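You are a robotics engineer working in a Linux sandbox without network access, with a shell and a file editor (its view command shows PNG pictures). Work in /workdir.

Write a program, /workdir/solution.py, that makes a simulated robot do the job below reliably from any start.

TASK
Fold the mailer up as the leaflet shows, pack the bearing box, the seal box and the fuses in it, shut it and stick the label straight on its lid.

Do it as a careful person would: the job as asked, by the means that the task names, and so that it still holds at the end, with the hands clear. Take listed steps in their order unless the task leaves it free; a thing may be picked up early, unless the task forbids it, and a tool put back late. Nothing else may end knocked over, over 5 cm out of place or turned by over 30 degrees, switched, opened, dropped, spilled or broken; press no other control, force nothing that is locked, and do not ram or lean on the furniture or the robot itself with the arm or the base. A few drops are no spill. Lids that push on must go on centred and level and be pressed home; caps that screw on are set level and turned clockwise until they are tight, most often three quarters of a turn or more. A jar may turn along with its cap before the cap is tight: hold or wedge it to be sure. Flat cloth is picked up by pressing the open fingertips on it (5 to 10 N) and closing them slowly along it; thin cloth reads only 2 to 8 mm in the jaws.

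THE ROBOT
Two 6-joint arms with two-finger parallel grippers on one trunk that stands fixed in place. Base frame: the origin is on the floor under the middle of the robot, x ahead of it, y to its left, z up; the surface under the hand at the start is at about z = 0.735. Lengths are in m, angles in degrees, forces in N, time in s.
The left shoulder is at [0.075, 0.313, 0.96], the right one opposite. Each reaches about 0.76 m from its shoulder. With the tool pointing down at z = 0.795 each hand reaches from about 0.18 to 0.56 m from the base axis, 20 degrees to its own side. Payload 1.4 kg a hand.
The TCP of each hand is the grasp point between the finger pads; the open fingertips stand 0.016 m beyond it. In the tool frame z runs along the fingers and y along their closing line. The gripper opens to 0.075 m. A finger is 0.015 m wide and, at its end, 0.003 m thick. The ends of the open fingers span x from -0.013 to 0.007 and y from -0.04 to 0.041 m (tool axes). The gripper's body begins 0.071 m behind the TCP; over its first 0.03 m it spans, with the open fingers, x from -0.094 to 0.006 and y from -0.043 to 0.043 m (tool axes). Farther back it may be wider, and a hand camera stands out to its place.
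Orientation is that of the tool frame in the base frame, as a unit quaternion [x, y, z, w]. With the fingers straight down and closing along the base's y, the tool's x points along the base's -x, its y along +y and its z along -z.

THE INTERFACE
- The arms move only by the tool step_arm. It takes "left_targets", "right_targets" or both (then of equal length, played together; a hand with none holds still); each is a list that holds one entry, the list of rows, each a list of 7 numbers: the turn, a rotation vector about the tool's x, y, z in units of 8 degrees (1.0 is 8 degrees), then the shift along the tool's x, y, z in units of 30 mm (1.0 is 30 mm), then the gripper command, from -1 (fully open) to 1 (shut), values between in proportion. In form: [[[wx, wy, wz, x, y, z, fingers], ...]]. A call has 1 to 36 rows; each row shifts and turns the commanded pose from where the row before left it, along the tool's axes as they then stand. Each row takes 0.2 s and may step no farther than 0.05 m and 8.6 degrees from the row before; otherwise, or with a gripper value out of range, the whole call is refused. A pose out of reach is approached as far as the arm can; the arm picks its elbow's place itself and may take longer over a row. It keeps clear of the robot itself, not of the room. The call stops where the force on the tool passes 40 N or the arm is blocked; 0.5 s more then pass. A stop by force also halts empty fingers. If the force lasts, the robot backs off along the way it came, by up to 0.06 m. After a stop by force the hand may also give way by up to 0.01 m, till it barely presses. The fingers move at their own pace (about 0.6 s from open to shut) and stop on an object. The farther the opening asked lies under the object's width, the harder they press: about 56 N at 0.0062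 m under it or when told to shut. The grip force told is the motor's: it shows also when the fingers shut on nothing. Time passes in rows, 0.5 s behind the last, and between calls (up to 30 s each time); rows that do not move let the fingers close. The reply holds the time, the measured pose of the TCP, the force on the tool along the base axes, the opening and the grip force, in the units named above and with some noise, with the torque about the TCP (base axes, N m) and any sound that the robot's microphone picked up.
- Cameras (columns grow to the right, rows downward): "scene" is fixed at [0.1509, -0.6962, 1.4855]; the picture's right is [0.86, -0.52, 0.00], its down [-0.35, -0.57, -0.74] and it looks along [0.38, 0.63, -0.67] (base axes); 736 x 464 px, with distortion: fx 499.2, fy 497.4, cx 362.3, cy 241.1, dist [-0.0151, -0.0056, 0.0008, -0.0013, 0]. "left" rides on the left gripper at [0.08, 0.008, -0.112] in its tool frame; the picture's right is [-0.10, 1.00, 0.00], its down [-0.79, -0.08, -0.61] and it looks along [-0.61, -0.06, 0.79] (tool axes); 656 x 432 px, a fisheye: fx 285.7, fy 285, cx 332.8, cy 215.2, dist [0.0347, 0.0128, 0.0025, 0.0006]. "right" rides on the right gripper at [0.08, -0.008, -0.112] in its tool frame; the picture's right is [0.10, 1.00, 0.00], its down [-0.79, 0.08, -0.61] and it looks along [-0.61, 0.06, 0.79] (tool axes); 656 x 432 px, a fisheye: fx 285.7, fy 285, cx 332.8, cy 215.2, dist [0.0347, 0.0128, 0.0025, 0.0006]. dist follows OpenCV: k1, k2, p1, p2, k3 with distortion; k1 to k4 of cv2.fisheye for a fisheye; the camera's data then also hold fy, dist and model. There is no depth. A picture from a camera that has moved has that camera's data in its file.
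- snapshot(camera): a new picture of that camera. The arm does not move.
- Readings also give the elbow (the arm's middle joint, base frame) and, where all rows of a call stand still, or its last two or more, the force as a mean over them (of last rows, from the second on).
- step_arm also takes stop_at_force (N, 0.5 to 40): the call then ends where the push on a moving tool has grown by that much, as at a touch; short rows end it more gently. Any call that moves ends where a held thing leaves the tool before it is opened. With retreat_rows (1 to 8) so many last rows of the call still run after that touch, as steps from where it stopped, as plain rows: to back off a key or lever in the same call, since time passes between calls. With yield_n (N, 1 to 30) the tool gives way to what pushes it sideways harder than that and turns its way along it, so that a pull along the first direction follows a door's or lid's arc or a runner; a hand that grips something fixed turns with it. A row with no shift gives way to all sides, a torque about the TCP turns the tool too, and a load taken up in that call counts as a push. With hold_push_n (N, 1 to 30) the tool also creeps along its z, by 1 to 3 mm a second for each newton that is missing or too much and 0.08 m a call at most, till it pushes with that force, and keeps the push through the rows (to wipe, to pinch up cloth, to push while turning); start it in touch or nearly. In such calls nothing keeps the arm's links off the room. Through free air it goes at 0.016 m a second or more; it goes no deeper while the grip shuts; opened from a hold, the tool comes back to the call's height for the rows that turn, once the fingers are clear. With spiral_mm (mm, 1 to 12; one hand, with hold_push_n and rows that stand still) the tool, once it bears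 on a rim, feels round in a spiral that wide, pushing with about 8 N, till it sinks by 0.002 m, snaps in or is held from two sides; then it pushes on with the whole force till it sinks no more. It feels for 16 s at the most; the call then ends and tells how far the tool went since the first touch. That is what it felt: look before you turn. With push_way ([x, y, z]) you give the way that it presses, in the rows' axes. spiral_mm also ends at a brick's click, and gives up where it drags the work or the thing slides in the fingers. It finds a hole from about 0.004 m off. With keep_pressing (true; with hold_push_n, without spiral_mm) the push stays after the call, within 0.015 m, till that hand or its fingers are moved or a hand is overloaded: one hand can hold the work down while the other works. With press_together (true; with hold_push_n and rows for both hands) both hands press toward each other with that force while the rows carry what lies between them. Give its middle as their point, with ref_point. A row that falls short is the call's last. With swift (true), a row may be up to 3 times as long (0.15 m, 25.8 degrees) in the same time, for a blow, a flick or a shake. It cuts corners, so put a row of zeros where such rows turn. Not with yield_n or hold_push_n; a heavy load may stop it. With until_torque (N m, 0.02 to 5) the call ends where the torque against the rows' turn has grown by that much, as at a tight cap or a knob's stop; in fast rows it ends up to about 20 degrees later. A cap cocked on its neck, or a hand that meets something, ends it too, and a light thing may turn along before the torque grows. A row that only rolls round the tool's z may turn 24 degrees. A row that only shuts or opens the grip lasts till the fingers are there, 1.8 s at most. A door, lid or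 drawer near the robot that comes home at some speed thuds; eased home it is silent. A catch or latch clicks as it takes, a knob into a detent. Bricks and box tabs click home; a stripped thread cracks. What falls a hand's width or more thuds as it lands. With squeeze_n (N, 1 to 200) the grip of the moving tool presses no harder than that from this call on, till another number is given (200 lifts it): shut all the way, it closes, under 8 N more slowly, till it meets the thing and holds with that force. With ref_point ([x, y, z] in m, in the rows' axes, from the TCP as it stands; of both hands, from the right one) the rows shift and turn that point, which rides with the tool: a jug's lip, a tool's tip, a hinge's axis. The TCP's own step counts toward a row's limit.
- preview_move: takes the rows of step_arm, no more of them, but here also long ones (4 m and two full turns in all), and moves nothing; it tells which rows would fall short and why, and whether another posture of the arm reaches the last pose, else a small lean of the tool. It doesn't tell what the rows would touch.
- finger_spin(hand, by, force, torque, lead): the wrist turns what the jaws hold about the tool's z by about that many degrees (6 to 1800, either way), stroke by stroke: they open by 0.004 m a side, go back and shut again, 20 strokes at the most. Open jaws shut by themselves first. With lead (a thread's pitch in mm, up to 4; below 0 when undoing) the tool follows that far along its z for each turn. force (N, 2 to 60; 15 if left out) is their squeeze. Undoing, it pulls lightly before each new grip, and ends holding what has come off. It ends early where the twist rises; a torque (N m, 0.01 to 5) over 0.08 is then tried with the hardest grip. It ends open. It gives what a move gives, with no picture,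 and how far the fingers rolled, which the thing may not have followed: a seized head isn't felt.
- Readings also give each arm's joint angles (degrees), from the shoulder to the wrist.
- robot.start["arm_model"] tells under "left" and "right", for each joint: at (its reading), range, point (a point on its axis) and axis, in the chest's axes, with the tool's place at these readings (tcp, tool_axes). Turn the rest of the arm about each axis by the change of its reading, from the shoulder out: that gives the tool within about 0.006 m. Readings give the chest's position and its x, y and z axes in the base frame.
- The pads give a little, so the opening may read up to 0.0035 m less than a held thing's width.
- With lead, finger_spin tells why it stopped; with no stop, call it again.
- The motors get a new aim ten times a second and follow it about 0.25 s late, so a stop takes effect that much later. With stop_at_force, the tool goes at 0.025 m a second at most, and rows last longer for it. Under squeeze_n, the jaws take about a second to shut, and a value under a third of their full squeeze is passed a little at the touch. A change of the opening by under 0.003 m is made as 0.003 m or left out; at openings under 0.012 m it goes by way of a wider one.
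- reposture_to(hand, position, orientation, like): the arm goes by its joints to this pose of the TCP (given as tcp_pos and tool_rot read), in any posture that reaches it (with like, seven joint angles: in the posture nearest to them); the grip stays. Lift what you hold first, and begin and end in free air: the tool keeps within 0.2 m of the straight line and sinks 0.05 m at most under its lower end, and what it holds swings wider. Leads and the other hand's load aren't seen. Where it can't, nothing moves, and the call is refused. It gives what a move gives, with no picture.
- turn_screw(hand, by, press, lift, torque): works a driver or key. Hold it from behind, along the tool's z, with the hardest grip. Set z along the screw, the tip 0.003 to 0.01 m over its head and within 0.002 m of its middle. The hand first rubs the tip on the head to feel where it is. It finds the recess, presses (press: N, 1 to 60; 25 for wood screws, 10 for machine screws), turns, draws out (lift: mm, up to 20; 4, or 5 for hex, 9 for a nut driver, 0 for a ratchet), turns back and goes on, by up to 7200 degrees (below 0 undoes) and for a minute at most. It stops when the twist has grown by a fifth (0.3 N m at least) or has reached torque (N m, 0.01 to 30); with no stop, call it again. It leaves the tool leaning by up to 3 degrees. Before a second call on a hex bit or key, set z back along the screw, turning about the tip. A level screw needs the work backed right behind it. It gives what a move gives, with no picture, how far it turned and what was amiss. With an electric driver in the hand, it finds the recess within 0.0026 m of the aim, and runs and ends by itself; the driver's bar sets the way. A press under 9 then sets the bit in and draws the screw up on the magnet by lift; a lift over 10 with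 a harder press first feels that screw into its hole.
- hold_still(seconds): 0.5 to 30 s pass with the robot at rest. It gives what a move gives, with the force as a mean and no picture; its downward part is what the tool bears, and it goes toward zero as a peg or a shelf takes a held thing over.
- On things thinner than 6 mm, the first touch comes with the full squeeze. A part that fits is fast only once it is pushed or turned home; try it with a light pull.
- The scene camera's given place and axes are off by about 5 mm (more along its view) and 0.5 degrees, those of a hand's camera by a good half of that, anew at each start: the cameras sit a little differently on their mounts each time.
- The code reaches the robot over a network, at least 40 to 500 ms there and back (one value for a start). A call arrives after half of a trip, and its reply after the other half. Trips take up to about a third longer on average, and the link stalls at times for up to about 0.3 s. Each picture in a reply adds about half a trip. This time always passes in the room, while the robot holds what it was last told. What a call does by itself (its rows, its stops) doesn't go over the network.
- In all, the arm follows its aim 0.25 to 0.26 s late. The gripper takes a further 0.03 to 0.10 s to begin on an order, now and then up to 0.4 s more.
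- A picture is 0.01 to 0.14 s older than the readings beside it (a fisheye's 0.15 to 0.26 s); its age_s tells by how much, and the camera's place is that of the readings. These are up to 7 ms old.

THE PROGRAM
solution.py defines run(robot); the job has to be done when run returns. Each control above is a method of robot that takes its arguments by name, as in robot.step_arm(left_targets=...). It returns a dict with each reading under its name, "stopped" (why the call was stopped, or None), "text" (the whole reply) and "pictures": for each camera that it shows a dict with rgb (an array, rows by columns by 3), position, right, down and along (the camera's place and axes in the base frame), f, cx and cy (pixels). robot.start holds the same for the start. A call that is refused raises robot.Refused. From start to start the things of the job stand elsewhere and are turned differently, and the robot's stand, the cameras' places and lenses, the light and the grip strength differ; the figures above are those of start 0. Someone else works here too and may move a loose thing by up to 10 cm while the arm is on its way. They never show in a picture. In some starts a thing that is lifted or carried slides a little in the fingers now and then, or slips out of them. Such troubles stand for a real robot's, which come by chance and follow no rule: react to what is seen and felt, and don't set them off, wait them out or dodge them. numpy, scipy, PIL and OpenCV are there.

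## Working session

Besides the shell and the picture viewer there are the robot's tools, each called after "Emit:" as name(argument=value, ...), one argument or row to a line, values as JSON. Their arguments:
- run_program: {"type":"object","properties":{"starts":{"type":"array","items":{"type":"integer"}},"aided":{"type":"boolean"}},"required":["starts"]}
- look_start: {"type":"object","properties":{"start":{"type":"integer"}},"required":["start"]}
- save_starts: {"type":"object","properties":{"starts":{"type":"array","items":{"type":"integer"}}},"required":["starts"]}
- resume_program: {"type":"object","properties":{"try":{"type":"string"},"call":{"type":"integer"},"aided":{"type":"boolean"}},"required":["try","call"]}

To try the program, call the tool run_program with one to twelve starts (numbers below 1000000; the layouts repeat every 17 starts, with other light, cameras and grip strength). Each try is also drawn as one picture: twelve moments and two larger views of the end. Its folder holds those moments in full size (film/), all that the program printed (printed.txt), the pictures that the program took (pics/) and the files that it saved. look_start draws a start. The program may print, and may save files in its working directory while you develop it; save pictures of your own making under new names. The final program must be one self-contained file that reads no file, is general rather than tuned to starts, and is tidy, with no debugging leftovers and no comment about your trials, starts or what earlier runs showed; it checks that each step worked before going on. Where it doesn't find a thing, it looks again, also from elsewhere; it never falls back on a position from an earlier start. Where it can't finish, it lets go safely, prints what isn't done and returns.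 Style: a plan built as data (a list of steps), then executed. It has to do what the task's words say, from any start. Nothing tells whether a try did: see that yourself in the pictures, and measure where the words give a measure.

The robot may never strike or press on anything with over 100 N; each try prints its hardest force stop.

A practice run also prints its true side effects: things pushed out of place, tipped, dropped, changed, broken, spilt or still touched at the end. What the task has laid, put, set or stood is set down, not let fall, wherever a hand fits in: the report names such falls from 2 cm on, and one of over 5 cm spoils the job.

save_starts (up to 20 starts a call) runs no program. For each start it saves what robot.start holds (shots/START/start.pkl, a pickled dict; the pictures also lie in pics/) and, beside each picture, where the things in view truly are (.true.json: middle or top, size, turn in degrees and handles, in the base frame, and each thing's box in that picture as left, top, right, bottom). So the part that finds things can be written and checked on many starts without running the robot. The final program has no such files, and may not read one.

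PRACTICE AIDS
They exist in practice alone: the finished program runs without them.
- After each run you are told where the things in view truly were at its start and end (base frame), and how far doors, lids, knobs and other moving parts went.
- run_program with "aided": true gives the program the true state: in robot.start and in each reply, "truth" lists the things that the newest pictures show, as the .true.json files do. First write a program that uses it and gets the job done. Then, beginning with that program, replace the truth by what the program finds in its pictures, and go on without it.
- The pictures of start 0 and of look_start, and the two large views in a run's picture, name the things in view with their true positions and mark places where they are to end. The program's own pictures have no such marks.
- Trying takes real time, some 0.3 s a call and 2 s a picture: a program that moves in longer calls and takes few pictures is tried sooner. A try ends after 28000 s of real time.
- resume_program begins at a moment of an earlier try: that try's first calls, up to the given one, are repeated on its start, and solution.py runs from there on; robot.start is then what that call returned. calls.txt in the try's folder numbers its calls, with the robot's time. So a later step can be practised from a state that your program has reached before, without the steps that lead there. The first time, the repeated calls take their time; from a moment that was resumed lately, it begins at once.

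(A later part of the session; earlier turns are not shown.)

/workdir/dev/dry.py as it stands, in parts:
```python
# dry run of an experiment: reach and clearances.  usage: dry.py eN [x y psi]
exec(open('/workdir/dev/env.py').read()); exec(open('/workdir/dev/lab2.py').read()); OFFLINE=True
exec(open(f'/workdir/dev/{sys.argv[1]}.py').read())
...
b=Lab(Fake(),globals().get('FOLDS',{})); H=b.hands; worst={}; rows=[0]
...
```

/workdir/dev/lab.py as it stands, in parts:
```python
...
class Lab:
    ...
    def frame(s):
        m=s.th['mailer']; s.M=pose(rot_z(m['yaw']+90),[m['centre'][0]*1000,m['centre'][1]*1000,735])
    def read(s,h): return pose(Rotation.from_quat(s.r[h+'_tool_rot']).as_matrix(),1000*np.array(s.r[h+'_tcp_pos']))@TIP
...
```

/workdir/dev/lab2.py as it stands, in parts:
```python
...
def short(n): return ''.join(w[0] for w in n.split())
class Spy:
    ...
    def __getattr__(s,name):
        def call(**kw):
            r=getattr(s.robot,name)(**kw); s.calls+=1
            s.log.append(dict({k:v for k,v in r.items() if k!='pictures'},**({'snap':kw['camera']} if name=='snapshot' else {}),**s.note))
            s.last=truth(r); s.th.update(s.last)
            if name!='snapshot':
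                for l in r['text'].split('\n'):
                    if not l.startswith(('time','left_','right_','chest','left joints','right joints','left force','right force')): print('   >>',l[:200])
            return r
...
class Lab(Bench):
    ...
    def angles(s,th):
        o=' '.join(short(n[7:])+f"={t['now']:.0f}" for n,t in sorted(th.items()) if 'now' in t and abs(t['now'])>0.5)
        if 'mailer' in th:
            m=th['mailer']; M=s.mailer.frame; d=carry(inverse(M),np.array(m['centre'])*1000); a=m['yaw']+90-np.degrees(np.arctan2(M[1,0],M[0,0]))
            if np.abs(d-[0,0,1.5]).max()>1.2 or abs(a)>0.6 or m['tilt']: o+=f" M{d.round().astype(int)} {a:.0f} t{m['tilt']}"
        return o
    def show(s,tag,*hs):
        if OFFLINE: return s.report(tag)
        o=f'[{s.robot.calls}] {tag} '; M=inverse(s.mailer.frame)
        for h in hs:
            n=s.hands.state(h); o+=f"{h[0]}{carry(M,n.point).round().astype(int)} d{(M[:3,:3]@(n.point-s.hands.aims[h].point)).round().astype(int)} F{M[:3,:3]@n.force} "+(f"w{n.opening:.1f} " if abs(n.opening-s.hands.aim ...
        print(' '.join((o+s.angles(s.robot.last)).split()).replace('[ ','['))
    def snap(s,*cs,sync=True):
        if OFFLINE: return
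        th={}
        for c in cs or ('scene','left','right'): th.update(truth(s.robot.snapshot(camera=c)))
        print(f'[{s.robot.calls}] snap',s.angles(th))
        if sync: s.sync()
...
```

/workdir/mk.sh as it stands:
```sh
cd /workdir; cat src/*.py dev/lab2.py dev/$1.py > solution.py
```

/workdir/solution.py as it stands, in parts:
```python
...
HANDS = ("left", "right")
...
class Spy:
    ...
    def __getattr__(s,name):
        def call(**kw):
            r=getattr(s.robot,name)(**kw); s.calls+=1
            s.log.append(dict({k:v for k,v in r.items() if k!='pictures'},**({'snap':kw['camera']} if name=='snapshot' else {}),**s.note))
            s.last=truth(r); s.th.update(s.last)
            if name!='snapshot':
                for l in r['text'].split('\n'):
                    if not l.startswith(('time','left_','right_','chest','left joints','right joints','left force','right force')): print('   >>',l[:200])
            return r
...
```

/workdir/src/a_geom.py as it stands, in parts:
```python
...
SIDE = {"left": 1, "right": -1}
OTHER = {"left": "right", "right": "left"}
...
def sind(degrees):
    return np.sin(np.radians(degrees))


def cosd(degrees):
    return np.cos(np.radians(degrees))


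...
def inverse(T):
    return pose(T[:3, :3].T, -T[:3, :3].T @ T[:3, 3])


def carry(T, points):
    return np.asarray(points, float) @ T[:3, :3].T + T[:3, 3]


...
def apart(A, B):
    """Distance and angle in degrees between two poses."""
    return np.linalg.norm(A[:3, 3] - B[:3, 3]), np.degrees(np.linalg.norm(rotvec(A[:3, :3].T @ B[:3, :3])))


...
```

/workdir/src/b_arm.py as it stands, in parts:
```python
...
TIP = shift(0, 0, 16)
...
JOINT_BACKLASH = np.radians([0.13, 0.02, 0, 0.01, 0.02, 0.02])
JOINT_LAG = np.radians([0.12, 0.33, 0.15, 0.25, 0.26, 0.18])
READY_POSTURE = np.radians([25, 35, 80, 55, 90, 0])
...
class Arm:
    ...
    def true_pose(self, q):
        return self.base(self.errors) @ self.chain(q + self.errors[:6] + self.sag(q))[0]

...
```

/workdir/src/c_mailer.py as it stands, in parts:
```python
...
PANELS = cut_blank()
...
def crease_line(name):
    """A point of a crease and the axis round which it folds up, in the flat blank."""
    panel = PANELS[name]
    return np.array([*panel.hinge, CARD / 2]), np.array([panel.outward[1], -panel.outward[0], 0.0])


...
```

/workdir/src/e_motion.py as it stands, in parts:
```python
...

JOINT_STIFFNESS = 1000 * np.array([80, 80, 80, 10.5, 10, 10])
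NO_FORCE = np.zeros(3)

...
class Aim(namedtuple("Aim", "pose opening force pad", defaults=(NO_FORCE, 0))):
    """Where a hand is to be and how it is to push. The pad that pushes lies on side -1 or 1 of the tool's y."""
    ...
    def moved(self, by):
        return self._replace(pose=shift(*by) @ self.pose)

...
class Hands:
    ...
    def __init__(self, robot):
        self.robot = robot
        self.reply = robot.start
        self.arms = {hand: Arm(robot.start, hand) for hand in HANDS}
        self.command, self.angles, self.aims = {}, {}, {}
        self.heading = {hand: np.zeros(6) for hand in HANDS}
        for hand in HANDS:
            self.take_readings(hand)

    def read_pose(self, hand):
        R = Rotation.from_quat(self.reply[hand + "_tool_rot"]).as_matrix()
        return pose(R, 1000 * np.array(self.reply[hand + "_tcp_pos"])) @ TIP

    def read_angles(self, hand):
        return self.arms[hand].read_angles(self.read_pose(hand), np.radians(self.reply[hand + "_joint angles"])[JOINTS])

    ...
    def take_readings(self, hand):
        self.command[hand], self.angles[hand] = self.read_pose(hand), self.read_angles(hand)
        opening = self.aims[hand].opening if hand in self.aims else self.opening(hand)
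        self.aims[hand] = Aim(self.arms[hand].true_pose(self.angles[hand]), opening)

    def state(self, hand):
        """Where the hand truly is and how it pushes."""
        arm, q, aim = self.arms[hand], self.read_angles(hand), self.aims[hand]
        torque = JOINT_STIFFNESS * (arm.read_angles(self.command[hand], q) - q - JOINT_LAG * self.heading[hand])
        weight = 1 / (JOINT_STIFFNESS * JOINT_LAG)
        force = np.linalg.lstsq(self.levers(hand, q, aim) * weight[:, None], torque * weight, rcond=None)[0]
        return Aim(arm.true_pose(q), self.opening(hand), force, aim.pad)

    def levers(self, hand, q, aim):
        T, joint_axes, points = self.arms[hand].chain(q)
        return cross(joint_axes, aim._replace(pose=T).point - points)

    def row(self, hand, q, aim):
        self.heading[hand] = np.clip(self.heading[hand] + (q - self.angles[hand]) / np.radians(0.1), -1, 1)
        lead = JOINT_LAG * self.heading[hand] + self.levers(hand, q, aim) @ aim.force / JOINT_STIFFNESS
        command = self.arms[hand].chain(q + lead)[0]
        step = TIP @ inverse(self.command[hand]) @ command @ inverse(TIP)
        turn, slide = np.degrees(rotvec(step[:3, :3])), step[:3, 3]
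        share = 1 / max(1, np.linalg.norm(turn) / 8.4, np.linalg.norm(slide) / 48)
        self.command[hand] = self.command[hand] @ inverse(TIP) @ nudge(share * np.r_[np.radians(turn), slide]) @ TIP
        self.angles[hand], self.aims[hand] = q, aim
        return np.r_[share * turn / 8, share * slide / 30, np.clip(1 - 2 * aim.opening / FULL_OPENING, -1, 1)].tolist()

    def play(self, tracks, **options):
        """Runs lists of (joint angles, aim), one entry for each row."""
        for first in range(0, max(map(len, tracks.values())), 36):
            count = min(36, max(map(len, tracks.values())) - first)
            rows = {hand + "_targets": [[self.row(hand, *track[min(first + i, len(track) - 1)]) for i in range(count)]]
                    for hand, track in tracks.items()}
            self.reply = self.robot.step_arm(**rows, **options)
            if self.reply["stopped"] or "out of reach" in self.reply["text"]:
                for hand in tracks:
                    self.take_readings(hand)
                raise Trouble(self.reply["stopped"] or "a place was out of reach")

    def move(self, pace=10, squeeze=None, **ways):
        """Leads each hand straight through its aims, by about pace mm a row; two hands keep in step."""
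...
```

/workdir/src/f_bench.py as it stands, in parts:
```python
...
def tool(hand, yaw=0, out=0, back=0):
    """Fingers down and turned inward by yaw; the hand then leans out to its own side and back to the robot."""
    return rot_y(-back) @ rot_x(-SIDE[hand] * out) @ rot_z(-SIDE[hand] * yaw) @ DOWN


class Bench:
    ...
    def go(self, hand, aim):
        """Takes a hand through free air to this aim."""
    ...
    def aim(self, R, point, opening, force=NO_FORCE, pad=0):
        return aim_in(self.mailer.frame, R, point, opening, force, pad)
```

```bash
cd /workdir; python3 - <<'E'
s=open('src/b_arm.py').read()
s=s.replace("JOINT_LAG = np.radians([0.12, 0.33, 0.15, 0.25, 0.26, 0.18])","JOINT_LAG = np.radians([0.14, 0.35, 0.2, 0.32, 0.27, 0.22])\nJOINT_STIFFNESS = 1000 * np.array([80, 80, 80, 10.5, 10, 10])\nLOAD_FLEX = np.radians([0.035, 0.035, 0.035, 0.28, 0.28, 0.28]) / 1000")
open('src/b_arm.py','w').write(s)
s=open('src/e_motion.py').read()
s=s.replace("JOINT_STIFFNESS = 1000 * np.array([80, 80, 80, 10.5, 10, 10])\n","")
s=s.replace("return Aim(arm.true_pose(q), self.opening","return Aim(arm.true_pose(q - LOAD_FLEX * torque), self.opening")
s=s.replace("""        lead = JOINT_LAG * self.heading[hand] + self.levers(hand, q, aim) @ aim.force / JOINT_STIFFNESS
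""","""        torque = self.levers(hand, q, aim) @ aim.force
        lead = JOINT_LAG * self.heading[hand] + torque * (1 / JOINT_STIFFNESS + LOAD_FLEX)
""")
open('src/e_motion.py','w').write(s)
E
cat > dev/prim.py <<'E'
def low(R): return max(-6*R[2,0],4*R[2,0])
def hold(b,h,u,v,N=22,z=3,**lean):
    R=tool(h,**lean); z+=low(R); b.go(h,b.aim(R,[u,v,z+20],0))
    b.hands.move(pace=4,**{h:[b.aim(R,[u,v,z],0),b.aim(R,[u,v,z-2],0),b.aim(R,[u,v,z-3],0),b.aim(R,[u,v,z],0,[0,0,-N])]})
def unhold(b,h,up=40):
    a=b.hands.aims[h]._replace(force=NO_FORCE); b.hands.move(**{h:[a,a.moved([0,0,up])]})
def prise(b,h,name,along,L,R,radial=12,top=50,T=4,verbose=True):
    H=b.hands; o=OTHER[h]; p,ax=crease_line(name); out=np.array([*PANELS[name].outward,0.]); up=np.array([0,0,1.]); p=p+along*np.abs(ax); p[2]=low(R)
    pad=np.sign(R[:,1]@out); M=b.mailer.frame[:3,:3]; held=H.aims[o]
    def at(a,rad,tan,r=L):
        e=out*cosd(a)+up*sind(a); t=up*cosd(a)-out*sind(a); return b.aim(R,p+r*e,40,-rad*e+tan*t,pad)
    def counter(A): return held._replace(force=held.force-0.6*A.force*[1,1,0])
    def both(way,pace=3): H.move(pace=pace,**{h:way,o:[counter(A) for A in way]})
    both([at(0,0,0,L+5),at(0,0,0,L+5).moved([0,0,-2]),at(0,2,-4,L+2),at(0,6,-4),at(0,radial,-3)])
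    if verbose: b.show('in',h)
    for a in range(10,top+1,20):
        both([at(x,radial,T*min(x/25,1)) for x in range(max(a-15,0),a+1,5)])
        n=H.state(h); d=carry(inverse(b.mailer.frame),n.point)-p; an=np.degrees(np.arctan2(d[2],d@out)); f=M.T@n.force
        if verbose or a>top-20: b.show(f'{a}: a={an:.0f} r={np.hypot(d[2],d@out):.1f} R={-f@(out*cosd(an)+up*sind(an)):.1f} T={f@(up*cosd(an)-out*sind(an)):.1f}')
    both([at(a,radial*0.7,T*0.7),at(a*0.6,2,1),at(a*0.5,0,0,L+12)],pace=6)
E
cat > dev/e7.py <<'E'
def exp(b):
    H=b.hands
    for h,name,along,L,lean,hd,rad in (
        ('left','left lid wing',186,49.5,dict(out=8,back=25),dict(u=170,v=-50,out=25,back=20),12),
        ('right','right lid wing',186,49.5,dict(out=8,back=15),dict(u=170,v=50,out=25,back=20),9),
        ('left','left inner wall',0,122,dict(out=8,back=0),dict(u=0,v=0,out=25,back=0),10),
        ('right','front wall',-60,58.2,dict(yaw=90,back=8,out=10),dict(u=25,v=20,out=30,back=0),15)):
        R=tool(h,**lean); p,ax=crease_line(name); out=np.array([*PANELS[name].outward,0.])
        b.go(OTHER[h],b.aim(tool(OTHER[h],out=20),[30,-SIDE[h]*190,120],0))
        b.go(h,b.aim(R,p+along*np.abs(ax)+out*(L+6)+[0,0,18],40,pad=np.sign(R[:,1]@out)))
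        hold(b,OTHER[h],**hd); b.show(name,OTHER[h])
        prise(b,h,name,along,L,R,rad,T=7 if name=='front wall' else 4 if L<60 else 2); unhold(b,OTHER[h]); unhold(b,h); b.snap(h)
    b.snap('scene')
E
sed -i 's#dev/lab2.py dev#dev/lab2.py dev/prim.py dev#' mk.sh; sed -i "s#OFFLINE=True#exec(open('/workdir/dev/prim.py').read()); OFFLINE=True#" dev/dry.py; python3 dev/dry.py e7; sh mk.sh e7
```

```text
left lid wing 
in 
10: a=10 r=49.5 R=12.0 T=1.6 
30: a=30 r=49.5 R=12.0 T=4.0 
50: a=50 r=49.5 R=12.0 T=4.0 
right lid wing 
in 
10: a=10 r=49.5 R=9.0 T=1.6 
30: a=30 r=49.5 R=9.0 T=4.0 
50: a=50 r=49.5 R=9.0 T=4.0 
left inner wall 
in 
10: a=10 r=122.0 R=10.0 T=0.8 
30: a=30 r=122.0 R=10.0 T=2.0 
50: a=50 r=122.0 R=10.0 T=2.0 
front wall 
in 
10: a=10 r=58.2 R=15.0 T=2.8 
30: a=30 r=58.2 R=15.0 T=7.0 
50: a=50 r=58.2 R=15.0 T=7.0 
time 119.6
```

Emit:
run_program(
  starts=[0],
  aided=true,
)

```text
start 0: the program ran to its end; ended at 19 s after 9 calls; force stops 0; side effects: pk mailer left dust is still touched; picture: runs/014_start0/film.png
truly, at the start (base frame, m): mailer middle [0.364, -0.08, 0.736], turned -92.0 degrees; bearing box middle [0.63, 0.273, 0.753], turned 65.0 degrees; mailer inside top [0.368, -0.08, 0.738], turned -92.0 degrees; seal box middle [0.562, 0.324, 0.758], turned 54.0 degrees; fuses middle [0.493, 0.375, 0.755], turned 64.0 degrees; label middle [0.409, -0.417, 0.81], turned -79.0 degrees; mailer front wall middle [0.279, -0.077, 0.736], turned to 0.0 degrees (shut 90.0, open 0.0); mailer right front ear middle [0.276, -0.192, 0.736], turned to -0.0 degrees (shut 90.0, open 0.0); mailer right outer wall middle [0.36, -0.202, 0.736], turned to -0.0 degrees (shut 90.0, open 0.0); mailer right wall top middle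 [0.358, -0.235, 0.736], turned to 0.0 degrees (shut 90.0, open 0.0); mailer back wall middle [0.449, -0.083, 0.736], turned to -0.0 degrees (shut 90.0, open 0.0); mailer right inner wall middle [0.357, -0.267, 0.736], turned to 0.0 degrees (shut 90.0, open 0.0); mailer right back ear middle [0.444, -0.198, 0.736], turned to 0.0 degrees (shut 90.0, open 0.0); mailer left front ear middle [0.283, 0.038, 0.736], turned to -0.0 degrees (shut 90.0, open 0.0); mailer left outer wall middle [0.368, 0.042, 0.736], turned to -0.0 degrees (shut 90.0, open 0.0); mailer left wall top middle [0.369, 0.075, 0.736], turned to 0.0 degrees (shut 90.0, open 0.0)
truly, at the end (base frame, m): mailer middle [0.365, -0.08, 0.737], turned -92.0 degrees; bearing box middle [0.63, 0.273, 0.753], turned 65.0 degrees; mailer inside top [0.369, -0.08, 0.738], turned -92.0 degrees; seal box middle [0.562, 0.324, 0.758], turned 54.0 degrees; fuses middle [0.493, 0.375, 0.755], turned 64.0 degrees; label middle [0.409, -0.417, 0.81], turned -79.0 degrees; mailer left lid wing middle [0.539, 0.018, 0.737], turned to 1.0 degrees (shut 90.0, open 0.0); mailer right lid wing middle [0.532, -0.188, 0.737], turned to 0.3 degrees (shut 90.0, open 0.0); mailer lid middle [0.534, -0.085, 0.736], turned to -0.0 degrees (shut 90.0, open 0.0); mailer left back ear middle [0.453, 0.032, 0.737], turned to 0.0 degrees (shut 90.0, open 0.0); mailer back wall middle [0.451, -0.083, 0.737], turned to -0.0 degrees (shut 90.0, open 0.0); mailer right back ear middle [0.446, -0.197, 0.737], turned to 0.1 degrees (shut 90.0, open 0.0); mailer tuck flap middle [0.615, -0.088, 0.737], turned to 0.1 degrees (shut 90.0, open 0.0); mailer left outer wall middle [0.369, 0.042, 0.737], turned to 0.0 degrees (shut 90.0, open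 0.0); mailer right outer wall middle [0.361, -0.202, 0.737], turned to 0.0 degrees (shut 90.0, open 0.0); mailer left wall top middle [0.37, 0.075, 0.737], turned to -0.0 degrees (shut 90.0, open 0.0)
truly, parts that move: mailer front wall turns from 90 (shut) to 0 (open) degrees: 0 at the start, 0 to 0 on the way, 0 at the end; mailer right front ear turns from 90 (shut) to 0 (open) degrees: -0 at the start, -0 to -0 on the way, -0 at the end; mailer right outer wall turns from 90 (shut) to 0 (open) degrees: -0 at the start, -0 to -0 on the way, 0 at the end; mailer right wall top turns from 90 (shut) to 0 (open) degrees: 0 at the start, 0 to 0 on the way, 0 at the end; mailer back wall turns from 90 (shut) to 0 (open) degrees: -0 at the start, -0 to -0 on the way, -0 at the end; mailer right inner wall turns from 90 (shut) to 0 (open) degrees: 0 at the start, 0 to 0 on the way, 0 at the end; mailer right back ear turns from 90 (shut) to 0 (open) degrees: 0 at the start, 0 to 0.1 on the way, 0.1 at the end; mailer left front ear turns from 90 (shut) to 0 (open) degrees: -0 at the start, -0 to -0 on the way, -0 at the end
[4] left lid wing r[166 -49 7] d[-4 1 2] F[0.1 -0.3 -22.1]
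[5] in l[185 128 3] d[-1 -4 1] F[1. -11.9 -4.8]
   >> stops so far: 1
   >> stopped in row 5 (left hand): the arm was blocked (hand on something outside); the commanded pose is now the measured one
TROUBLE stopped in row 5 (left hand): the arm was blocked (hand on something outside); the commanded pose is now the measured one
[6] stop l[180 115 7] d[0 0 0] F[0.6 -0.3 -1.3] r[171 -47 8] d[0 0 0] F[0.4 -0.1 -0.4] llw=1
[9] snap llw=1
```

```bash
cd /workdir; cat runs/014_start0/calls.txt | cut -c1-200; cat > dev/e8.py <<'E'
def exp(b):
    H=b.hands; h='left'
    for lean,d,inc in ((dict(out=8,back=25),[0,-1,0],2),(dict(out=0,back=0),[1,0,0],2),(dict(out=0,back=0),[0,-1,0],0.5),(dict(out=55,back=0),[0,0,-1],2)):
        R=tool(h,**lean); P=[130,190,low(R)]; N=0 if d[2] else 22; d=np.array(d)
        hold(b,h,*P[:2],N=N,z=0,**lean); o=''
        try:
            for f in range(6,23,2):
                t=H.reply['time']
                H.move(**{h:[b.aim(R,P,0,[0,0,-N]+d*x) for x in np.arange(f-2+inc,f+.01,inc)]+[b.aim(R,P,0,[0,0,-N]+d*f)]*3})
                o+=' %d:%.0f/%.0f(%.1f)'%(f,*apart(H.command[h]@inverse(TIP),H.read_pose(h)@inverse(TIP)),H.reply['time']-t)
        except Trouble: o+=f' blocked at {f}'
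        print(lean,o); unhold(b,h)
E
sh mk.sh e8
```

```text
1 2.3 s step_arm
2 7.0 s step_arm
3 9.5 s step_arm
4 12.8 s step_arm
5 15.9 s step_arm
6 18.2 s step_arm
7 18.4 s snapshot
8 18.7 s snapshot
9 19.0 s snapshot
```

Emit:
run_program(
  starts=[0],
  aided=true,
)

```text
start 0: the program ran to its end; ended at 92 s after 47 calls; force stops 1, the hardest at 40 N; side effects: none; picture: runs/015_start0/film.png
truly, at the start (base frame, m): mailer middle [0.364, -0.08, 0.736], turned -92.0 degrees; bearing box middle [0.63, 0.273, 0.753], turned 65.0 degrees; mailer inside top [0.368, -0.08, 0.738], turned -92.0 degrees; seal box middle [0.562, 0.324, 0.758], turned 54.0 degrees; fuses middle [0.493, 0.375, 0.755], turned 64.0 degrees; label middle [0.409, -0.417, 0.81], turned -79.0 degrees; mailer front wall middle [0.279, -0.077, 0.736], turned to 0.0 degrees (shut 90.0, open 0.0); mailer right front ear middle [0.276, -0.192, 0.736], turned to -0.0 degrees (shut 90.0, open 0.0); mailer right outer wall middle [0.36, -0.202, 0.736], turned to -0.0 degrees (shut 90.0, open 0.0); mailer right wall top middle [0.358, -0.235, 0.736], turned to 0.0 degrees (shut 90.0, open 0.0); mailer back wall middle [0.449, -0.083, 0.736], turned to -0.0 degrees (shut 90.0, open 0.0); mailer right inner wall middle [0.357, -0.267, 0.736], turned to 0.0 degrees (shut 90.0, open 0.0); mailer right back ear middle [0.444, -0.198, 0.736], turned to 0.0 degrees (shut 90.0, open 0.0); mailer left front ear middle [0.283, 0.038, 0.736], turned to -0.0 degrees (shut 90.0, open 0.0); mailer left outer wall middle [0.368, 0.042, 0.736], turned to -0.0 degrees (shut 90.0, open 0.0); mailer left wall top middle [0.369, 0.075, 0.736], turned to 0.0 degrees (shut 90.0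, open 0.0)
truly, at the end (base frame, m): mailer middle [0.354, -0.098, 0.737], turned -90.0 degrees; bearing box middle [0.63, 0.273, 0.753], turned 65.0 degrees; mailer inside top [0.358, -0.098, 0.738], turned -90.0 degrees; seal box middle [0.553, 0.353, 0.758], turned 55.0 degrees; fuses middle [0.493, 0.375, 0.755], turned 64.0 degrees; label middle [0.409, -0.417, 0.81], turned -79.0 degrees; mailer left lid wing middle [0.524, 0.006, 0.737], turned to 0.1 degrees (shut 90.0, open 0.0); mailer left back ear middle [0.437, 0.017, 0.737], turned to 0.2 degrees (shut 90.0, open 0.0); mailer left inner wall middle [0.353, 0.088, 0.737], turned to 0.0 degrees (shut 90.0, open 0.0); mailer left wall top middle [0.353, 0.057, 0.737], turned to 0.1 degrees (shut 90.0, open 0.0); mailer left outer wall middle [0.353, 0.024, 0.737], turned to 0.0 degrees (shut 90.0, open 0.0); spares board middle [0.562, 0.324, 0.739], turned 61.0 degrees; mailer lid middle [0.523, -0.098, 0.737], turned to 0.0 degrees (shut 90.0, open 0.0); mailer back wall middle [0.439, -0.098, 0.737], turned to -0.0 degrees (shut 90.0, open 0.0); mailer tuck flap middle [0.603, -0.097, 0.737], turned to -0.0 degrees (shut 90.0, open 0.0); mailer front wall middle [0.268, -0.098, 0.737], turned to 0.0 degrees (shut 90.0, open 0.0)
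truly, parts that move: mailer front wall turns from 90 (shut) to 0 (open) degrees: 0 at the start, 0 to 0 on the way, 0 at the end; mailer right front ear turns from 90 (shut) to 0 (open) degrees: -0 at the start, -0 to -0 on the way, -0 at the end; mailer right outer wall turns from 90 (shut) to 0 (open) degrees: -0 at the start, -0 to -0 on the way, -0 at the end; mailer right wall top turns from 90 (shut) to 0 (open) degrees: 0 at the start, 0 to 0 on the way, 0 at the end; mailer back wall turns from 90 (shut) to 0 (open) degrees: -0 at the start, -0 to -0 on the way, -0 at the end; mailer right inner wall turns from 90 (shut) to 0 (open) degrees: 0 at the start, 0 to 0 on the way, 0 at the end; mailer right back ear turns from 90 (shut) to 0 (open) degrees: 0 at the start, 0 to 0 on the way, 0 at the end; mailer left front ear turns from 90 (shut) to 0 (open) degrees: -0 at the start, -0 to -0 on the way, -0 at the end
   >> stops so far: 1, the hardest at 40 N
   >> stopped in row 3 (left hand): the force on the tool passed its limit at 40 N (the readings are from after the stop); the commanded pose is now the measured one
{'out': 8, 'back': 25}  6:115/19(1.7) 8:112/19(1.4) 10:110/19(1.5) 12:110/19(1.6) 14:112/20(1.5) 16:114/20(1.5) 18:117/21(1.5) 20:122/23(1.5) blocked at 22
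   >> stops so far: 1, the hardest at 40 N
   >> stops so far: 1, the hardest at 40 N
   >> stops so far: 1, the hardest at 40 N
   >> stops so far: 1, the hardest at 40 N
   >> stops so far: 1, the hardest at 40 N
   >> stops so far: 1, the hardest at 40 N
   >> stops so far: 1, the hardest at 40 N
   >> stops so far: 1, the hardest at 40 N
   >> stops so far: 1, the hardest at 40 N
   >> stops so far: 1, the hardest at 40 N
   >> stops so far: 2, the hardest at 40 N
   >> stopped in row 4 (left hand): the arm was blocked (hand on something outside); the commanded pose is now the measured one
{'out': 0, 'back': 0}  6:67/6(1.7) 8:70/9(1.4) 10:77/12(1.5) 12:85/16(1.5) 14:95/19(1.5) 16:106/23(1.5) 18:119/27(1.5) blocked at 20
   >> stops so far: 2, the hardest at 40 N
   >> stops so far: 2, the hardest at 40 N
   >> stops so far: 2, the hardest at 40 N
   >> stops so far: 2, the hardest at 40 N
   >> stops so far: 2, the hardest at 40 N
   >> stops so far: 2, the hardest at 40 N
   >> stops so far: 2, the hardest at 40 N
   >> stops so far: 2, the hardest at 40 N
   >> stops so far: 2, the hardest at 40 N
   >> stops so far: 2, the hardest at 40 N
   >> stops so far: 2, the hardest at 40 N
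   >> stops so far: 2, the hardest at 40 N
{'out': 0, 'back': 0}  6:79/8(2.3) 8:81/8(2.1) 10:84/9(2.1) 12:89/11(2.1) 14:95/13(2.1) 16:102/15(2.1) 18:110/17(2.1) 20:119/19(2.1) 22:128/21(2.2)
   >> stops so far: 2, the hardest at 40 N
   >> stops so far: 2, the hardest at 40 N
   >> stops so far: 2, the hardest at 40 N
   >> stops so far: 2, the hardest at 40 N
   >> stops so far: 2, the hardest at 40 N
   >> stops so far: 2, the hardest at 40 N
   >> stops so far: 2, the hardest at 40 N
   >> stops so far: 2, the hardest at 40 N
   >> stops so far: 2, the hardest at 40 N
   >> stops so far: 2, the hardest at 40 N
   >> stops so far: 2, the hardest at 40 N
   >> stops so far: 2, the hardest at 40 N
{'out': 55, 'back': 0}  6:39/7(1.7) 8:49/8(1.6) 10:59/10(1.5) 12:69/11(1.5) 14:79/13(1.5) 16:89/14(1.5) 18:100/16(1.5) 20:109/18(1.5) 22:120/20(1.5)
   >> stops so far: 2, the hardest at 40 N
```

```bash
cd /workdir; sed -i "s/'left force','right force'/'left force','right force','stops so far'/" dev/lab2.py; cat > dev/e8.py <<'E'
def exp(b):
    H=b.hands; h='right'; o='left'; name='right back ear'; L=52.7
    hold(b,o,80,50,out=25,back=10); held=H.aims[o]
    p,ax=crease_line(name); out=np.array([0,-1,0.]); up=np.array([0,0,1.]); p[0]=80; M=b.mailer.frame[:3,:3]
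    for back in (-12,0,12,25,40):
      for lean in (3,10,25):
        for radial in (8,):
            R=tool(h,out=lean,back=back); p[2]=low(R)
            def at(a,rad,tan,r=L):
                e=out*cosd(a)+up*sind(a); t=up*cosd(a)-out*sind(a); return b.aim(R,p+r*e,70 if lean<5 else 40,-rad*e+tan*t,-1)
            def rd():
                n=H.state(h); d=carry(inverse(b.mailer.frame),n.point)-p*[1,1,0]; f=M.T@n.force; return f'r={d@out:.1f} z={d[2]:.1f} F={f[1]:.1f},{f[2]:.1f} | '
            s=f'back {back} out {lean}: '
            try:
                b.go(h,at(0,0,0,L+5).moved([0,0,15]))
                H.move(pace=3,right=[at(0,0,0,L+5),at(0,0,0,L+5).moved([0,0,-2]),at(0,0,-3,L+5)],left=held); s+=rd()
                H.move(pace=3,right=[at(0,6,-4),at(0,radial,-3),at(0,radial,-3)]); s+=rd()
                H.move(pace=2,right=[at(0,radial,0),at(5,radial,.8)]+[at(10,radial,1.5)]*4); s+=rd()
                s+=str(b.robot.last.get('mailer right back ear',{}).get('now'))
                H.move(pace=6,right=[at(10,2,0),at(20,0,0,L+5),at(30,0,0,L-15),at(3,0,0,L-12),at(3,0,-3,L-12),at(30,0,0,L-10)])
            except Trouble as e: s+=' trouble'; unhold(b,h,20)
            print(s)
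E
sh mk.sh e8
```

```text
(no output)
```

Emit:
run_program(
  starts=[0],
  aided=true,
)

```text
start 0: the program ran to its end; ended at 197 s after 76 calls; force stops 1, the hardest at 40 N; side effects: pk mailer back is still touched; picture: runs/016_start0/film.png
truly, at the start (base frame, m): mailer middle [0.364, -0.08, 0.736], turned -92.0 degrees; bearing box middle [0.63, 0.273, 0.753], turned 65.0 degrees; mailer inside top [0.368, -0.08, 0.738], turned -92.0 degrees; seal box middle [0.562, 0.324, 0.758], turned 54.0 degrees; fuses middle [0.493, 0.375, 0.755], turned 64.0 degrees; label middle [0.409, -0.417, 0.81], turned -79.0 degrees; mailer front wall middle [0.279, -0.077, 0.736], turned to 0.0 degrees (shut 90.0, open 0.0); mailer right front ear middle [0.276, -0.192, 0.736], turned to -0.0 degrees (shut 90.0, open 0.0); mailer right outer wall middle [0.36, -0.202, 0.736], turned to -0.0 degrees (shut 90.0, open 0.0); mailer right wall top middle [0.358, -0.235, 0.736], turned to 0.0 degrees (shut 90.0, open 0.0); mailer back wall middle [0.449, -0.083, 0.736], turned to -0.0 degrees (shut 90.0, open 0.0); mailer right inner wall middle [0.357, -0.267, 0.736], turned to 0.0 degrees (shut 90.0, open 0.0); mailer right back ear middle [0.444, -0.198, 0.736], turned to 0.0 degrees (shut 90.0, open 0.0); mailer left front ear middle [0.283, 0.038, 0.736], turned to -0.0 degrees (shut 90.0, open 0.0); mailer left outer wall middle [0.368, 0.042, 0.736], turned to -0.0 degrees (shut 90.0, open 0.0); mailer left wall top middle [0.369, 0.075, 0.736], turned to 0.0 degrees (shut 90.0, open 0.0)
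truly, at the end (base frame, m): mailer middle [0.365, -0.065, 0.737], turned -90.0 degrees; mailer inside top [0.369, -0.065, 0.738], turned -90.0 degrees; seal box middle [0.562, 0.324, 0.758], turned 54.0 degrees; fuses middle [0.493, 0.375, 0.755], turned 64.0 degrees; label middle [0.409, -0.417, 0.81], turned -79.0 degrees; mailer back wall middle [0.451, -0.066, 0.736], turned to 0.0 degrees (shut 90.0, open 0.0); mailer right back ear middle [0.448, -0.181, 0.737], turned to 0.0 degrees (shut 90.0, open 0.0); mailer left back ear middle [0.45, 0.049, 0.737], turned to 0.1 degrees (shut 90.0, open 0.0); mailer right outer wall middle [0.364, -0.188, 0.737], turned to 0.0 degrees (shut 90.0, open 0.0); mailer right wall top middle [0.364, -0.22, 0.737], turned to 0.1 degrees (shut 90.0, open 0.0); mailer right inner wall middle [0.364, -0.252, 0.737], turned to 0.0 degrees (shut 90.0, open 0.0); mailer lid middle [0.535, -0.066, 0.737], turned to 0.0 degrees (shut 90.0, open 0.0); mailer left lid wing middle [0.536, 0.037, 0.737], turned to 0.2 degrees (shut 90.0, open 0.0); mailer left outer wall middle [0.366, 0.057, 0.737], turned to 0.1 degrees (shut 90.0, open 0.0); mailer right lid wing middle [0.535, -0.17, 0.737], turned to 0.0 degrees (shut 90.0, open 0.0); mailer left wall top middle [0.366, 0.09, 0.737], turned to -0.0 degrees (shut 90.0, open 0.0)
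truly, parts that move: mailer front wall turns from 90 (shut) to 0 (open) degrees: 0 at the start, 0 to 0 on the way, -0 at the end; mailer right front ear turns from 90 (shut) to 0 (open) degrees: -0 at the start, -0 to -0 on the way, 0 at the end; mailer right outer wall turns from 90 (shut) to 0 (open) degrees: -0 at the start, -0 to 0.1 on the way, 0 at the end; mailer right wall top turns from 90 (shut) to 0 (open) degrees: 0 at the start, 0 to 0.1 on the way, 0.1 at the end; mailer back wall turns from 90 (shut) to 0 (open) degrees: -0 at the start, -0 to 0.1 on the way, 0 at the end; mailer right inner wall turns from 90 (shut) to 0 (open) degrees: 0 at the start, 0 to 0 on the way, 0 at the end; mailer right back ear turns from 90 (shut) to 0 (open) degrees: 0 at the start, 0 to 11.2 on the way, 0 at the end; mailer left front ear turns from 90 (shut) to 0 (open) degrees: -0 at the start, -0 to -0 on the way, 0 at the end
back -12 out 3: r=57.7 z=1.9 F=0.1,-1.7 | r=49.9 z=2.1 F=7.2,-3.9 | r=6.2 z=10.1 F=0.5,0.1 | 0.6
back -12 out 10: r=57.5 z=2.0 F=-0.1,-2.7 | r=49.8 z=2.0 F=7.4,-4.4 | r=9.8 z=15.4 F=0.7,0.4 | 0.6
back -12 out 25: r=57.5 z=2.7 F=-0.0,-3.0 | r=49.8 z=2.8 F=7.8,-5.0 | r=12.3 z=17.9 F=0.2,1.0 | 0.6
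back 0 out 3: r=57.8 z=0.3 F=0.1,-2.1 | r=49.1 z=0.5 F=7.2,-2.5 | r=48.8 z=6.5 F=7.5,-0.5 | 6.9
back 0 out 10: r=58.8 z=0.8 F=0.1,-2.6 | r=49.2 z=0.5 F=7.1,-3.3 | r=48.1 z=7.8 F=7.2,0.3 | 8.0
back 0 out 25: r=58.8 z=1.5 F=0.3,-3.9 | r=48.9 z=1.7 F=7.3,-4.1 | r=48.2 z=8.4 F=7.5,-1.2 | 7.8
back 12 out 3: r=57.7 z=1.7 F=-0.1,-3.9 | r=48.2 z=1.6 F=7.1,-3.0 | r=47.5 z=8.2 F=7.3,0.2 | 7.6
back 12 out 10: r=59.0 z=1.8 F=0.2,-5.1 | r=48.2 z=1.9 F=7.2,-4.7 | r=47.9 z=8.9 F=7.4,-0.5 | 7.9
back 12 out 25: r=59.0 z=2.8 F=0.5,-4.4 | r=48.1 z=2.8 F=7.1,-3.4 | r=47.4 z=10.4 F=7.5,-0.9 | 8.7
back 25 out 3: r=56.9 z=3.1 F=-0.1,-3.3 | r=46.4 z=2.7 F=6.9,-3.2 | r=46.2 z=10.1 F=7.2,0.4 | 8.3
back 25 out 10: r=58.5 z=3.3 F=0.1,-4.4 | r=47.0 z=3.2 F=6.9,-4.5 | r=46.2 z=11.0 F=7.2,0.1 | 8.6
   >> stopped in row 3 (right hand): the force on the tool passed its limit at 40 N (the readings are from after the stop); the commanded pose is now the measured one
back 25 out 25: r=57.7 z=3.8 F=0.3,-4.2 |  trouble
back 40 out 3: r=55.8 z=4.0 F=-0.5,-5.2 | r=45.2 z=3.5 F=6.6,-4.7 | r=37.5 z=13.7 F=5.9,-2.7 | 11.0
back 40 out 10: r=57.4 z=4.2 F=-0.1,-4.0 | r=35.8 z=4.5 F=5.7,-5.7 | r=31.8 z=14.7 F=4.9,-0.4 | 11.2
back 40 out 25: r=57.0 z=4.8 F=0.8,-6.2 | r=15.8 z=10.3 F=0.6,-0.7 | r=8.0 z=22.8 F=-2.0,4.1 | 0.0
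```

```bash
cd /workdir; cat > dev/e8.py <<'E'
def exp(b):
  H=b.hands; up=np.array([0,0,1.])
  for h,name,along,L,lean,hd,T in (
        ('left','left lid wing',186,49.5,dict(out=6,back=20),dict(u=170,v=-50,out=25,back=20),2.5),
        ('right','right lid wing',186,49.5,dict(out=6,back=10),dict(u=170,v=50,out=25,back=20),2.5),
        ('left','left inner wall',0,122,dict(out=6,back=5),dict(u=0,v=0,out=25,back=0),.7),
        ('right','front wall',-60,58.2,dict(yaw=90,back=6,out=8),dict(u=25,v=20,out=30,back=0),3)):
    o=OTHER[h]; R=tool(h,**lean); p,ax=crease_line(name); out=np.array([*PANELS[name].outward,0.]); p=p+along*np.abs(ax); p[2]=low(R); pad=np.sign(R[:,1]@out); M=b.mailer.frame[:3,:3]
    def at(a,rad,tan,r=L):
        e=out*cosd(a)+up*sind(a); t=up*cosd(a)-out*sind(a); return b.aim(R,p+r*e,50,-rad*e+tan*t,pad)
    def rd():
        n=H.state(h); d=carry(inverse(b.mailer.frame),n.point)-p; f=M.T@n.force; return f'{d@out-L:.1f} z={d[2]:.1f} F={-f@out:.1f},{f[2]:.1f} | '
    b.go(o,b.aim(tool(o,out=20),[30,-SIDE[h]*190,120],0)); b.go(h,at(0,0,0,L+5).moved([0,0,15])); hold(b,o,N=26,**hd); held=H.aims[o]
    for radial in (5,8,11,8):
            s=f'{short(name)} {radial}: '
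            try:
                b.go(h,at(0,0,0,L+5).moved([0,0,15]))
                H.move(pace=3,**{h:[at(0,0,0,L+5),at(0,0,0,L+5).moved([0,0,-2]),at(0,0,-2,L+5),at(0,5,-2,L-2),at(0,radial,-2,L-3),at(0,radial,-2,L-3)],o:held}); s+=rd()
                if radial==11: b.robot.snapshot(camera=h)
                H.move(pace=2,**{h:[at(0,radial,0,L-3),at(5,radial,T/2,L-3)]+[at(10,radial,T,L-3)]*4}); s+=rd()
                s+=b.angles(b.robot.last)
                H.move(pace=6,**{h:[at(10,2,0),at(20,0,0,L+5),at(30,0,0,L-15),at(3,0,0,L-12),at(3,0,-3,L-12),at(30,0,0,L-10)]})
            except Trouble as e: s+=' trouble'; unhold(b,h,20)
            print(s)
    unhold(b,o); b.snap(h)
E
sh mk.sh e8
```

```text
(no output)
```

Emit:
run_program(
  starts=[0],
  aided=true,
)

```text
start 0: the program ran to its end; ended at 72 s after 30 calls; force stops 0; side effects: pk mailer lid is still touched; picture: runs/017_start0/film.png
truly, at the start (base frame, m): mailer middle [0.364, -0.08, 0.736], turned -92.0 degrees; bearing box middle [0.63, 0.273, 0.753], turned 65.0 degrees; mailer inside top [0.368, -0.08, 0.738], turned -92.0 degrees; seal box middle [0.562, 0.324, 0.758], turned 54.0 degrees; fuses middle [0.493, 0.375, 0.755], turned 64.0 degrees; label middle [0.409, -0.417, 0.81], turned -79.0 degrees; mailer front wall middle [0.279, -0.077, 0.736], turned to 0.0 degrees (shut 90.0, open 0.0); mailer right front ear middle [0.276, -0.192, 0.736], turned to -0.0 degrees (shut 90.0, open 0.0); mailer right outer wall middle [0.36, -0.202, 0.736], turned to -0.0 degrees (shut 90.0, open 0.0); mailer right wall top middle [0.358, -0.235, 0.736], turned to 0.0 degrees (shut 90.0, open 0.0); mailer back wall middle [0.449, -0.083, 0.736], turned to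 -0.0 degrees (shut 90.0, open 0.0); mailer right inner wall middle [0.357, -0.267, 0.736], turned to 0.0 degrees (shut 90.0, open 0.0); mailer right back ear middle [0.444, -0.198, 0.736], turned to 0.0 degrees (shut 90.0, open 0.0); mailer left front ear middle [0.283, 0.038, 0.736], turned to -0.0 degrees (shut 90.0, open 0.0); mailer left outer wall middle [0.368, 0.042, 0.736], turned to -0.0 degrees (shut 90.0, open 0.0); mailer left wall top middle [0.369, 0.075, 0.736], turned to 0.0 degrees (shut 90.0, open 0.0)
truly, at the end (base frame, m): mailer middle [0.365, -0.08, 0.737], turned -92.0 degrees; mailer inside top [0.369, -0.081, 0.738], turned -92.0 degrees; seal box middle [0.562, 0.324, 0.758], turned 54.0 degrees; fuses middle [0.493, 0.375, 0.755], turned 64.0 degrees; label middle [0.409, -0.417, 0.81], turned -79.0 degrees; mailer lid middle [0.534, -0.087, 0.736], turned to 0.0 degrees (shut 90.0, open 0.0); mailer left lid wing middle [0.539, 0.016, 0.737], turned to 0.2 degrees (shut 90.0, open 0.0); mailer back wall middle [0.45, -0.084, 0.736], turned to -0.0 degrees (shut 90.0, open 0.0); mailer tuck flap middle [0.614, -0.091, 0.737], turned to 0.1 degrees (shut 90.0, open 0.0); mailer left back ear middle [0.453, 0.031, 0.737], turned to 0.1 degrees (shut 90.0, open 0.0); mailer right lid wing middle [0.531, -0.191, 0.737], turned to 0.4 degrees (shut 90.0, open 0.0); mailer right back ear middle [0.444, -0.199, 0.737], turned to 0.2 degrees (shut 90.0, open 0.0); mailer left outer wall middle [0.37, 0.042, 0.737], turned to 0.0 degrees (shut 90.0, open 0.0); mailer leaflet middle [0.81, -0.134, 0.868], turned -95.0 degrees; mailer right outer wall middle [0.36, -0.203, 0.737], turned to 0.0 degrees (shut 90.0, open 0.0); mailer front wall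 middle [0.279, -0.077, 0.737], turned to 0.0 degrees (shut 90.0, open 0.0)
truly, parts that move: mailer front wall turns from 90 (shut) to 0 (open) degrees: 0 at the start, 0 to 0 on the way, 0 at the end; mailer right front ear turns from 90 (shut) to 0 (open) degrees: -0 at the start, -0 to -0 on the way, -0 at the end; mailer right outer wall turns from 90 (shut) to 0 (open) degrees: -0 at the start, -0 to -0 on the way, 0 at the end; mailer right wall top turns from 90 (shut) to 0 (open) degrees: 0 at the start, 0 to 0 on the way, -0 at the end; mailer back wall turns from 90 (shut) to 0 (open) degrees: -0 at the start, -0 to -0 on the way, -0 at the end; mailer right inner wall turns from 90 (shut) to 0 (open) degrees: 0 at the start, 0 to 0 on the way, -0 at the end; mailer right back ear turns from 90 (shut) to 0 (open) degrees: 0 at the start, 0 to 0.2 on the way, 0.2 at the end; mailer left front ear turns from 90 (shut) to 0 (open) degrees: -0 at the start, -0 to -0 on the way, 0 at the end
llw 5: -2.7 z=0.4 F=5.2,-3.5 | -3.0 z=9.8 F=5.8,-0.7 | llw=10
llw 8: -3.1 z=0.4 F=8.0,-3.4 | -3.7 z=10.7 F=8.3,1.0 | llw=11
   >> stopped in row 10 (left hand): the arm was blocked (hand on something outside); the commanded pose is now the measured one
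llw 11: -4.0 z=0.8 F=10.8,-2.8 |  trouble
llw 8: -74.8 z=11.1 F=-0.9,-2.5 | -83.0 z=36.7 F=-1.7,-0.1 | 
[23] snap 
   >> stopped in row 14 (left hand): the arm was blocked (hand on something outside); the commanded pose is now the measured one
TROUBLE stopped in row 14 (left hand): the arm was blocked (hand on something outside); the commanded pose is now the measured one
[27] stop l[173 36 7] d[0 0 0] F[0.1 -0. 0.1] r[248 -115 133] d[62 21 117] F[1. -2.6 -18. ]
[30] snap
```

```bash
cd /workdir; python3 - <<'E'
s=open('src/e_motion.py').read()
s=s.replace("""                for hand in tracks:
                    self.take_readings(hand)""","""                for hand in HANDS:
                    if self.reply["stopped"] or hand + " hand out of reach" in self.reply["text"]:
                        self.take_readings(hand)""")
open('src/e_motion.py','w').write(s)
E
cat > dev/e8.py <<'E'
def exp(b):
    H=b.hands; rng=np.random.default_rng(0); data=[]
    take=H.take_readings; keep={}
    def tr(h): keep[h]=H.command[h].copy(); take(h)
    H.take_readings=tr
    for k in range(24):
        h='left'; lean=dict(out=25,back=20) if k<3 else dict(out=rng.uniform(0,40),back=rng.uniform(10,35),yaw=rng.choice([0,60])); P=[170,50] if k<3 else [rng.uniform(-20,150),rng.uniform(20,80)]
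        R=tool(h,**lean); P=[*P,3+low(R)]
        try: hold(b,h,*P[:2],N=2,**lean)
        except Trouble: continue
        for j in range(4):
            N=26 if k<3 else rng.uniform(12,33); F=np.array([0,0,-N])+(0 if j==0 else np.r_[rng.uniform(-.35,.35,2)*N,0]); still=k if k<3 else rng.choice([0,3]); t=H.reply['time']; q=H.read_angles(h); T0=H.read_pose(h); bl=0
            try: H.move(**{h:[b.aim(R,P,0,F)]*(1+still)}); C=H.command[h]
            except Trouble as e: bl=1 if 'blocked' in str(e) else 2; C=keep[h]
            data.append(dict(bl=bl,j=j,F=F,still=still,dt=H.reply['time']-t,q=q,lead=H.arms[h].read_angles(C,q)-q,off=apart(C@inverse(TIP),T0@inverse(TIP)),moved=H.read_pose(h)[:3,3]-T0[:3,3],ft=H.reply[h+'_ft_force']))
            if bl: break
        unhold(b,h,20)
    pickle.dump(data,open('data.pkl','wb'))
E
sh mk.sh e8; sed -i "s/print('   >>',l\[:200\])/pass/" solution.py
```

```text
(no output)
```

Emit:
run_program(
  starts=[0],
  aided=true,
)

```text
start 0: the program ran to its end; ended at 105 s after 47 calls; force stops 1, the hardest at 40 N; side effects: pk mailer left side is still touched; picture: runs/018_start0/film.png
truly, at the start (base frame, m): mailer middle [0.364, -0.08, 0.736], turned -92.0 degrees; bearing box middle [0.63, 0.273, 0.753], turned 65.0 degrees; mailer inside top [0.368, -0.08, 0.738], turned -92.0 degrees; seal box middle [0.562, 0.324, 0.758], turned 54.0 degrees; fuses middle [0.493, 0.375, 0.755], turned 64.0 degrees; label middle [0.409, -0.417, 0.81], turned -79.0 degrees; mailer front wall middle [0.279, -0.077, 0.736], turned to 0.0 degrees (shut 90.0, open 0.0); mailer right front ear middle [0.276, -0.192, 0.736], turned to -0.0 degrees (shut 90.0, open 0.0); mailer right outer wall middle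 [0.36, -0.202, 0.736], turned to -0.0 degrees (shut 90.0, open 0.0); mailer right wall top middle [0.358, -0.235, 0.736], turned to 0.0 degrees (shut 90.0, open 0.0); mailer back wall middle [0.449, -0.083, 0.736], turned to -0.0 degrees (shut 90.0, open 0.0); mailer right inner wall middle [0.357, -0.267, 0.736], turned to 0.0 degrees (shut 90.0, open 0.0); mailer right back ear middle [0.444, -0.198, 0.736], turned to 0.0 degrees (shut 90.0, open 0.0); mailer left front ear middle [0.283, 0.038, 0.736], turned to -0.0 degrees (shut 90.0, open 0.0); mailer left outer wall middle [0.368, 0.042, 0.736], turned to -0.0 degrees (shut 90.0, open 0.0); mailer left wall top middle [0.369, 0.075, 0.736], turned to 0.0 degrees (shut 90.0, open 0.0)
truly, at the end (base frame, m): mailer middle [0.313, -0.049, 0.737], turned -117.0 degrees; bearing box middle [0.63, 0.273, 0.753], turned 65.0 degrees; mailer inside top [0.317, -0.051, 0.738], turned -117.0 degrees; seal box middle [0.562, 0.324, 0.758], turned 54.0 degrees; fuses middle [0.493, 0.375, 0.755], turned 64.0 degrees; label middle [0.409, -0.417, 0.81], turned -79.0 degrees; mailer left outer wall middle [0.368, 0.061, 0.736], turned to -0.0 degrees (shut 90.0, open 0.0); mailer left wall top middle [0.382, 0.09, 0.737], turned to 0.3 degrees (shut 90.0, open 0.0); mailer left back ear middle [0.44, 0.016, 0.737], turned to 0.2 degrees (shut 90.0, open 0.0); mailer left inner wall middle [0.397, 0.118, 0.737], turned to 0.1 degrees (shut 90.0, open 0.0); mailer left front ear middle [0.289, 0.092, 0.737], turned to 0.3 degrees (shut 90.0, open 0.0); mailer back wall middle [0.39, -0.087, 0.737], turned to 0.0 degrees (shut 90.0, open 0.0); mailer front wall middle [0.237, -0.011, 0.737], turned to 0.2 degrees (shut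 90.0, open 0.0); mailer left lid wing middle [0.512, -0.032, 0.737], turned to 0.4 degrees (shut 90.0, open 0.0); mailer lid middle [0.465, -0.124, 0.737], turned to -0.0 degrees (shut 90.0, open 0.0); mailer right outer wall middle [0.259, -0.158, 0.737], turned to -0.0 degrees (shut 90.0, open 0.0)
truly, parts that move: mailer front wall turns from 90 (shut) to 0 (open) degrees: 0 at the start, 0 to 0.2 on the way, 0.2 at the end; mailer right front ear turns from 90 (shut) to 0 (open) degrees: -0 at the start, -0 to -0 on the way, 0 at the end; mailer right outer wall turns from 90 (shut) to 0 (open) degrees: -0 at the start, -0 to 0.1 on the way, -0 at the end; mailer right wall top turns from 90 (shut) to 0 (open) degrees: 0 at the start, 0 to 0 on the way, 0 at the end; mailer back wall turns from 90 (shut) to 0 (open) degrees: -0 at the start, -0 to -0 on the way, 0 at the end; mailer right inner wall turns from 90 (shut) to 0 (open) degrees: 0 at the start, 0 to 0 on the way, 0 at the end; mailer right back ear turns from 90 (shut) to 0 (open) degrees: 0 at the start, 0 to 0 on the way, 0 at the end; mailer left front ear turns from 90 (shut) to 0 (open) degrees: -0 at the start, -0 to 0.3 on the way, 0.3 at the end
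TROUBLE a place was out of reach
[44] stop l[7 116 4] d[0 0 0] F[0.3 0.3 -1.3] r[-56 -42 230] d[0 0 0] F[0. 0. 0.] M[-52 29 2] -25 t0
[47] snap  M[-52  29   2] -25 t0
```

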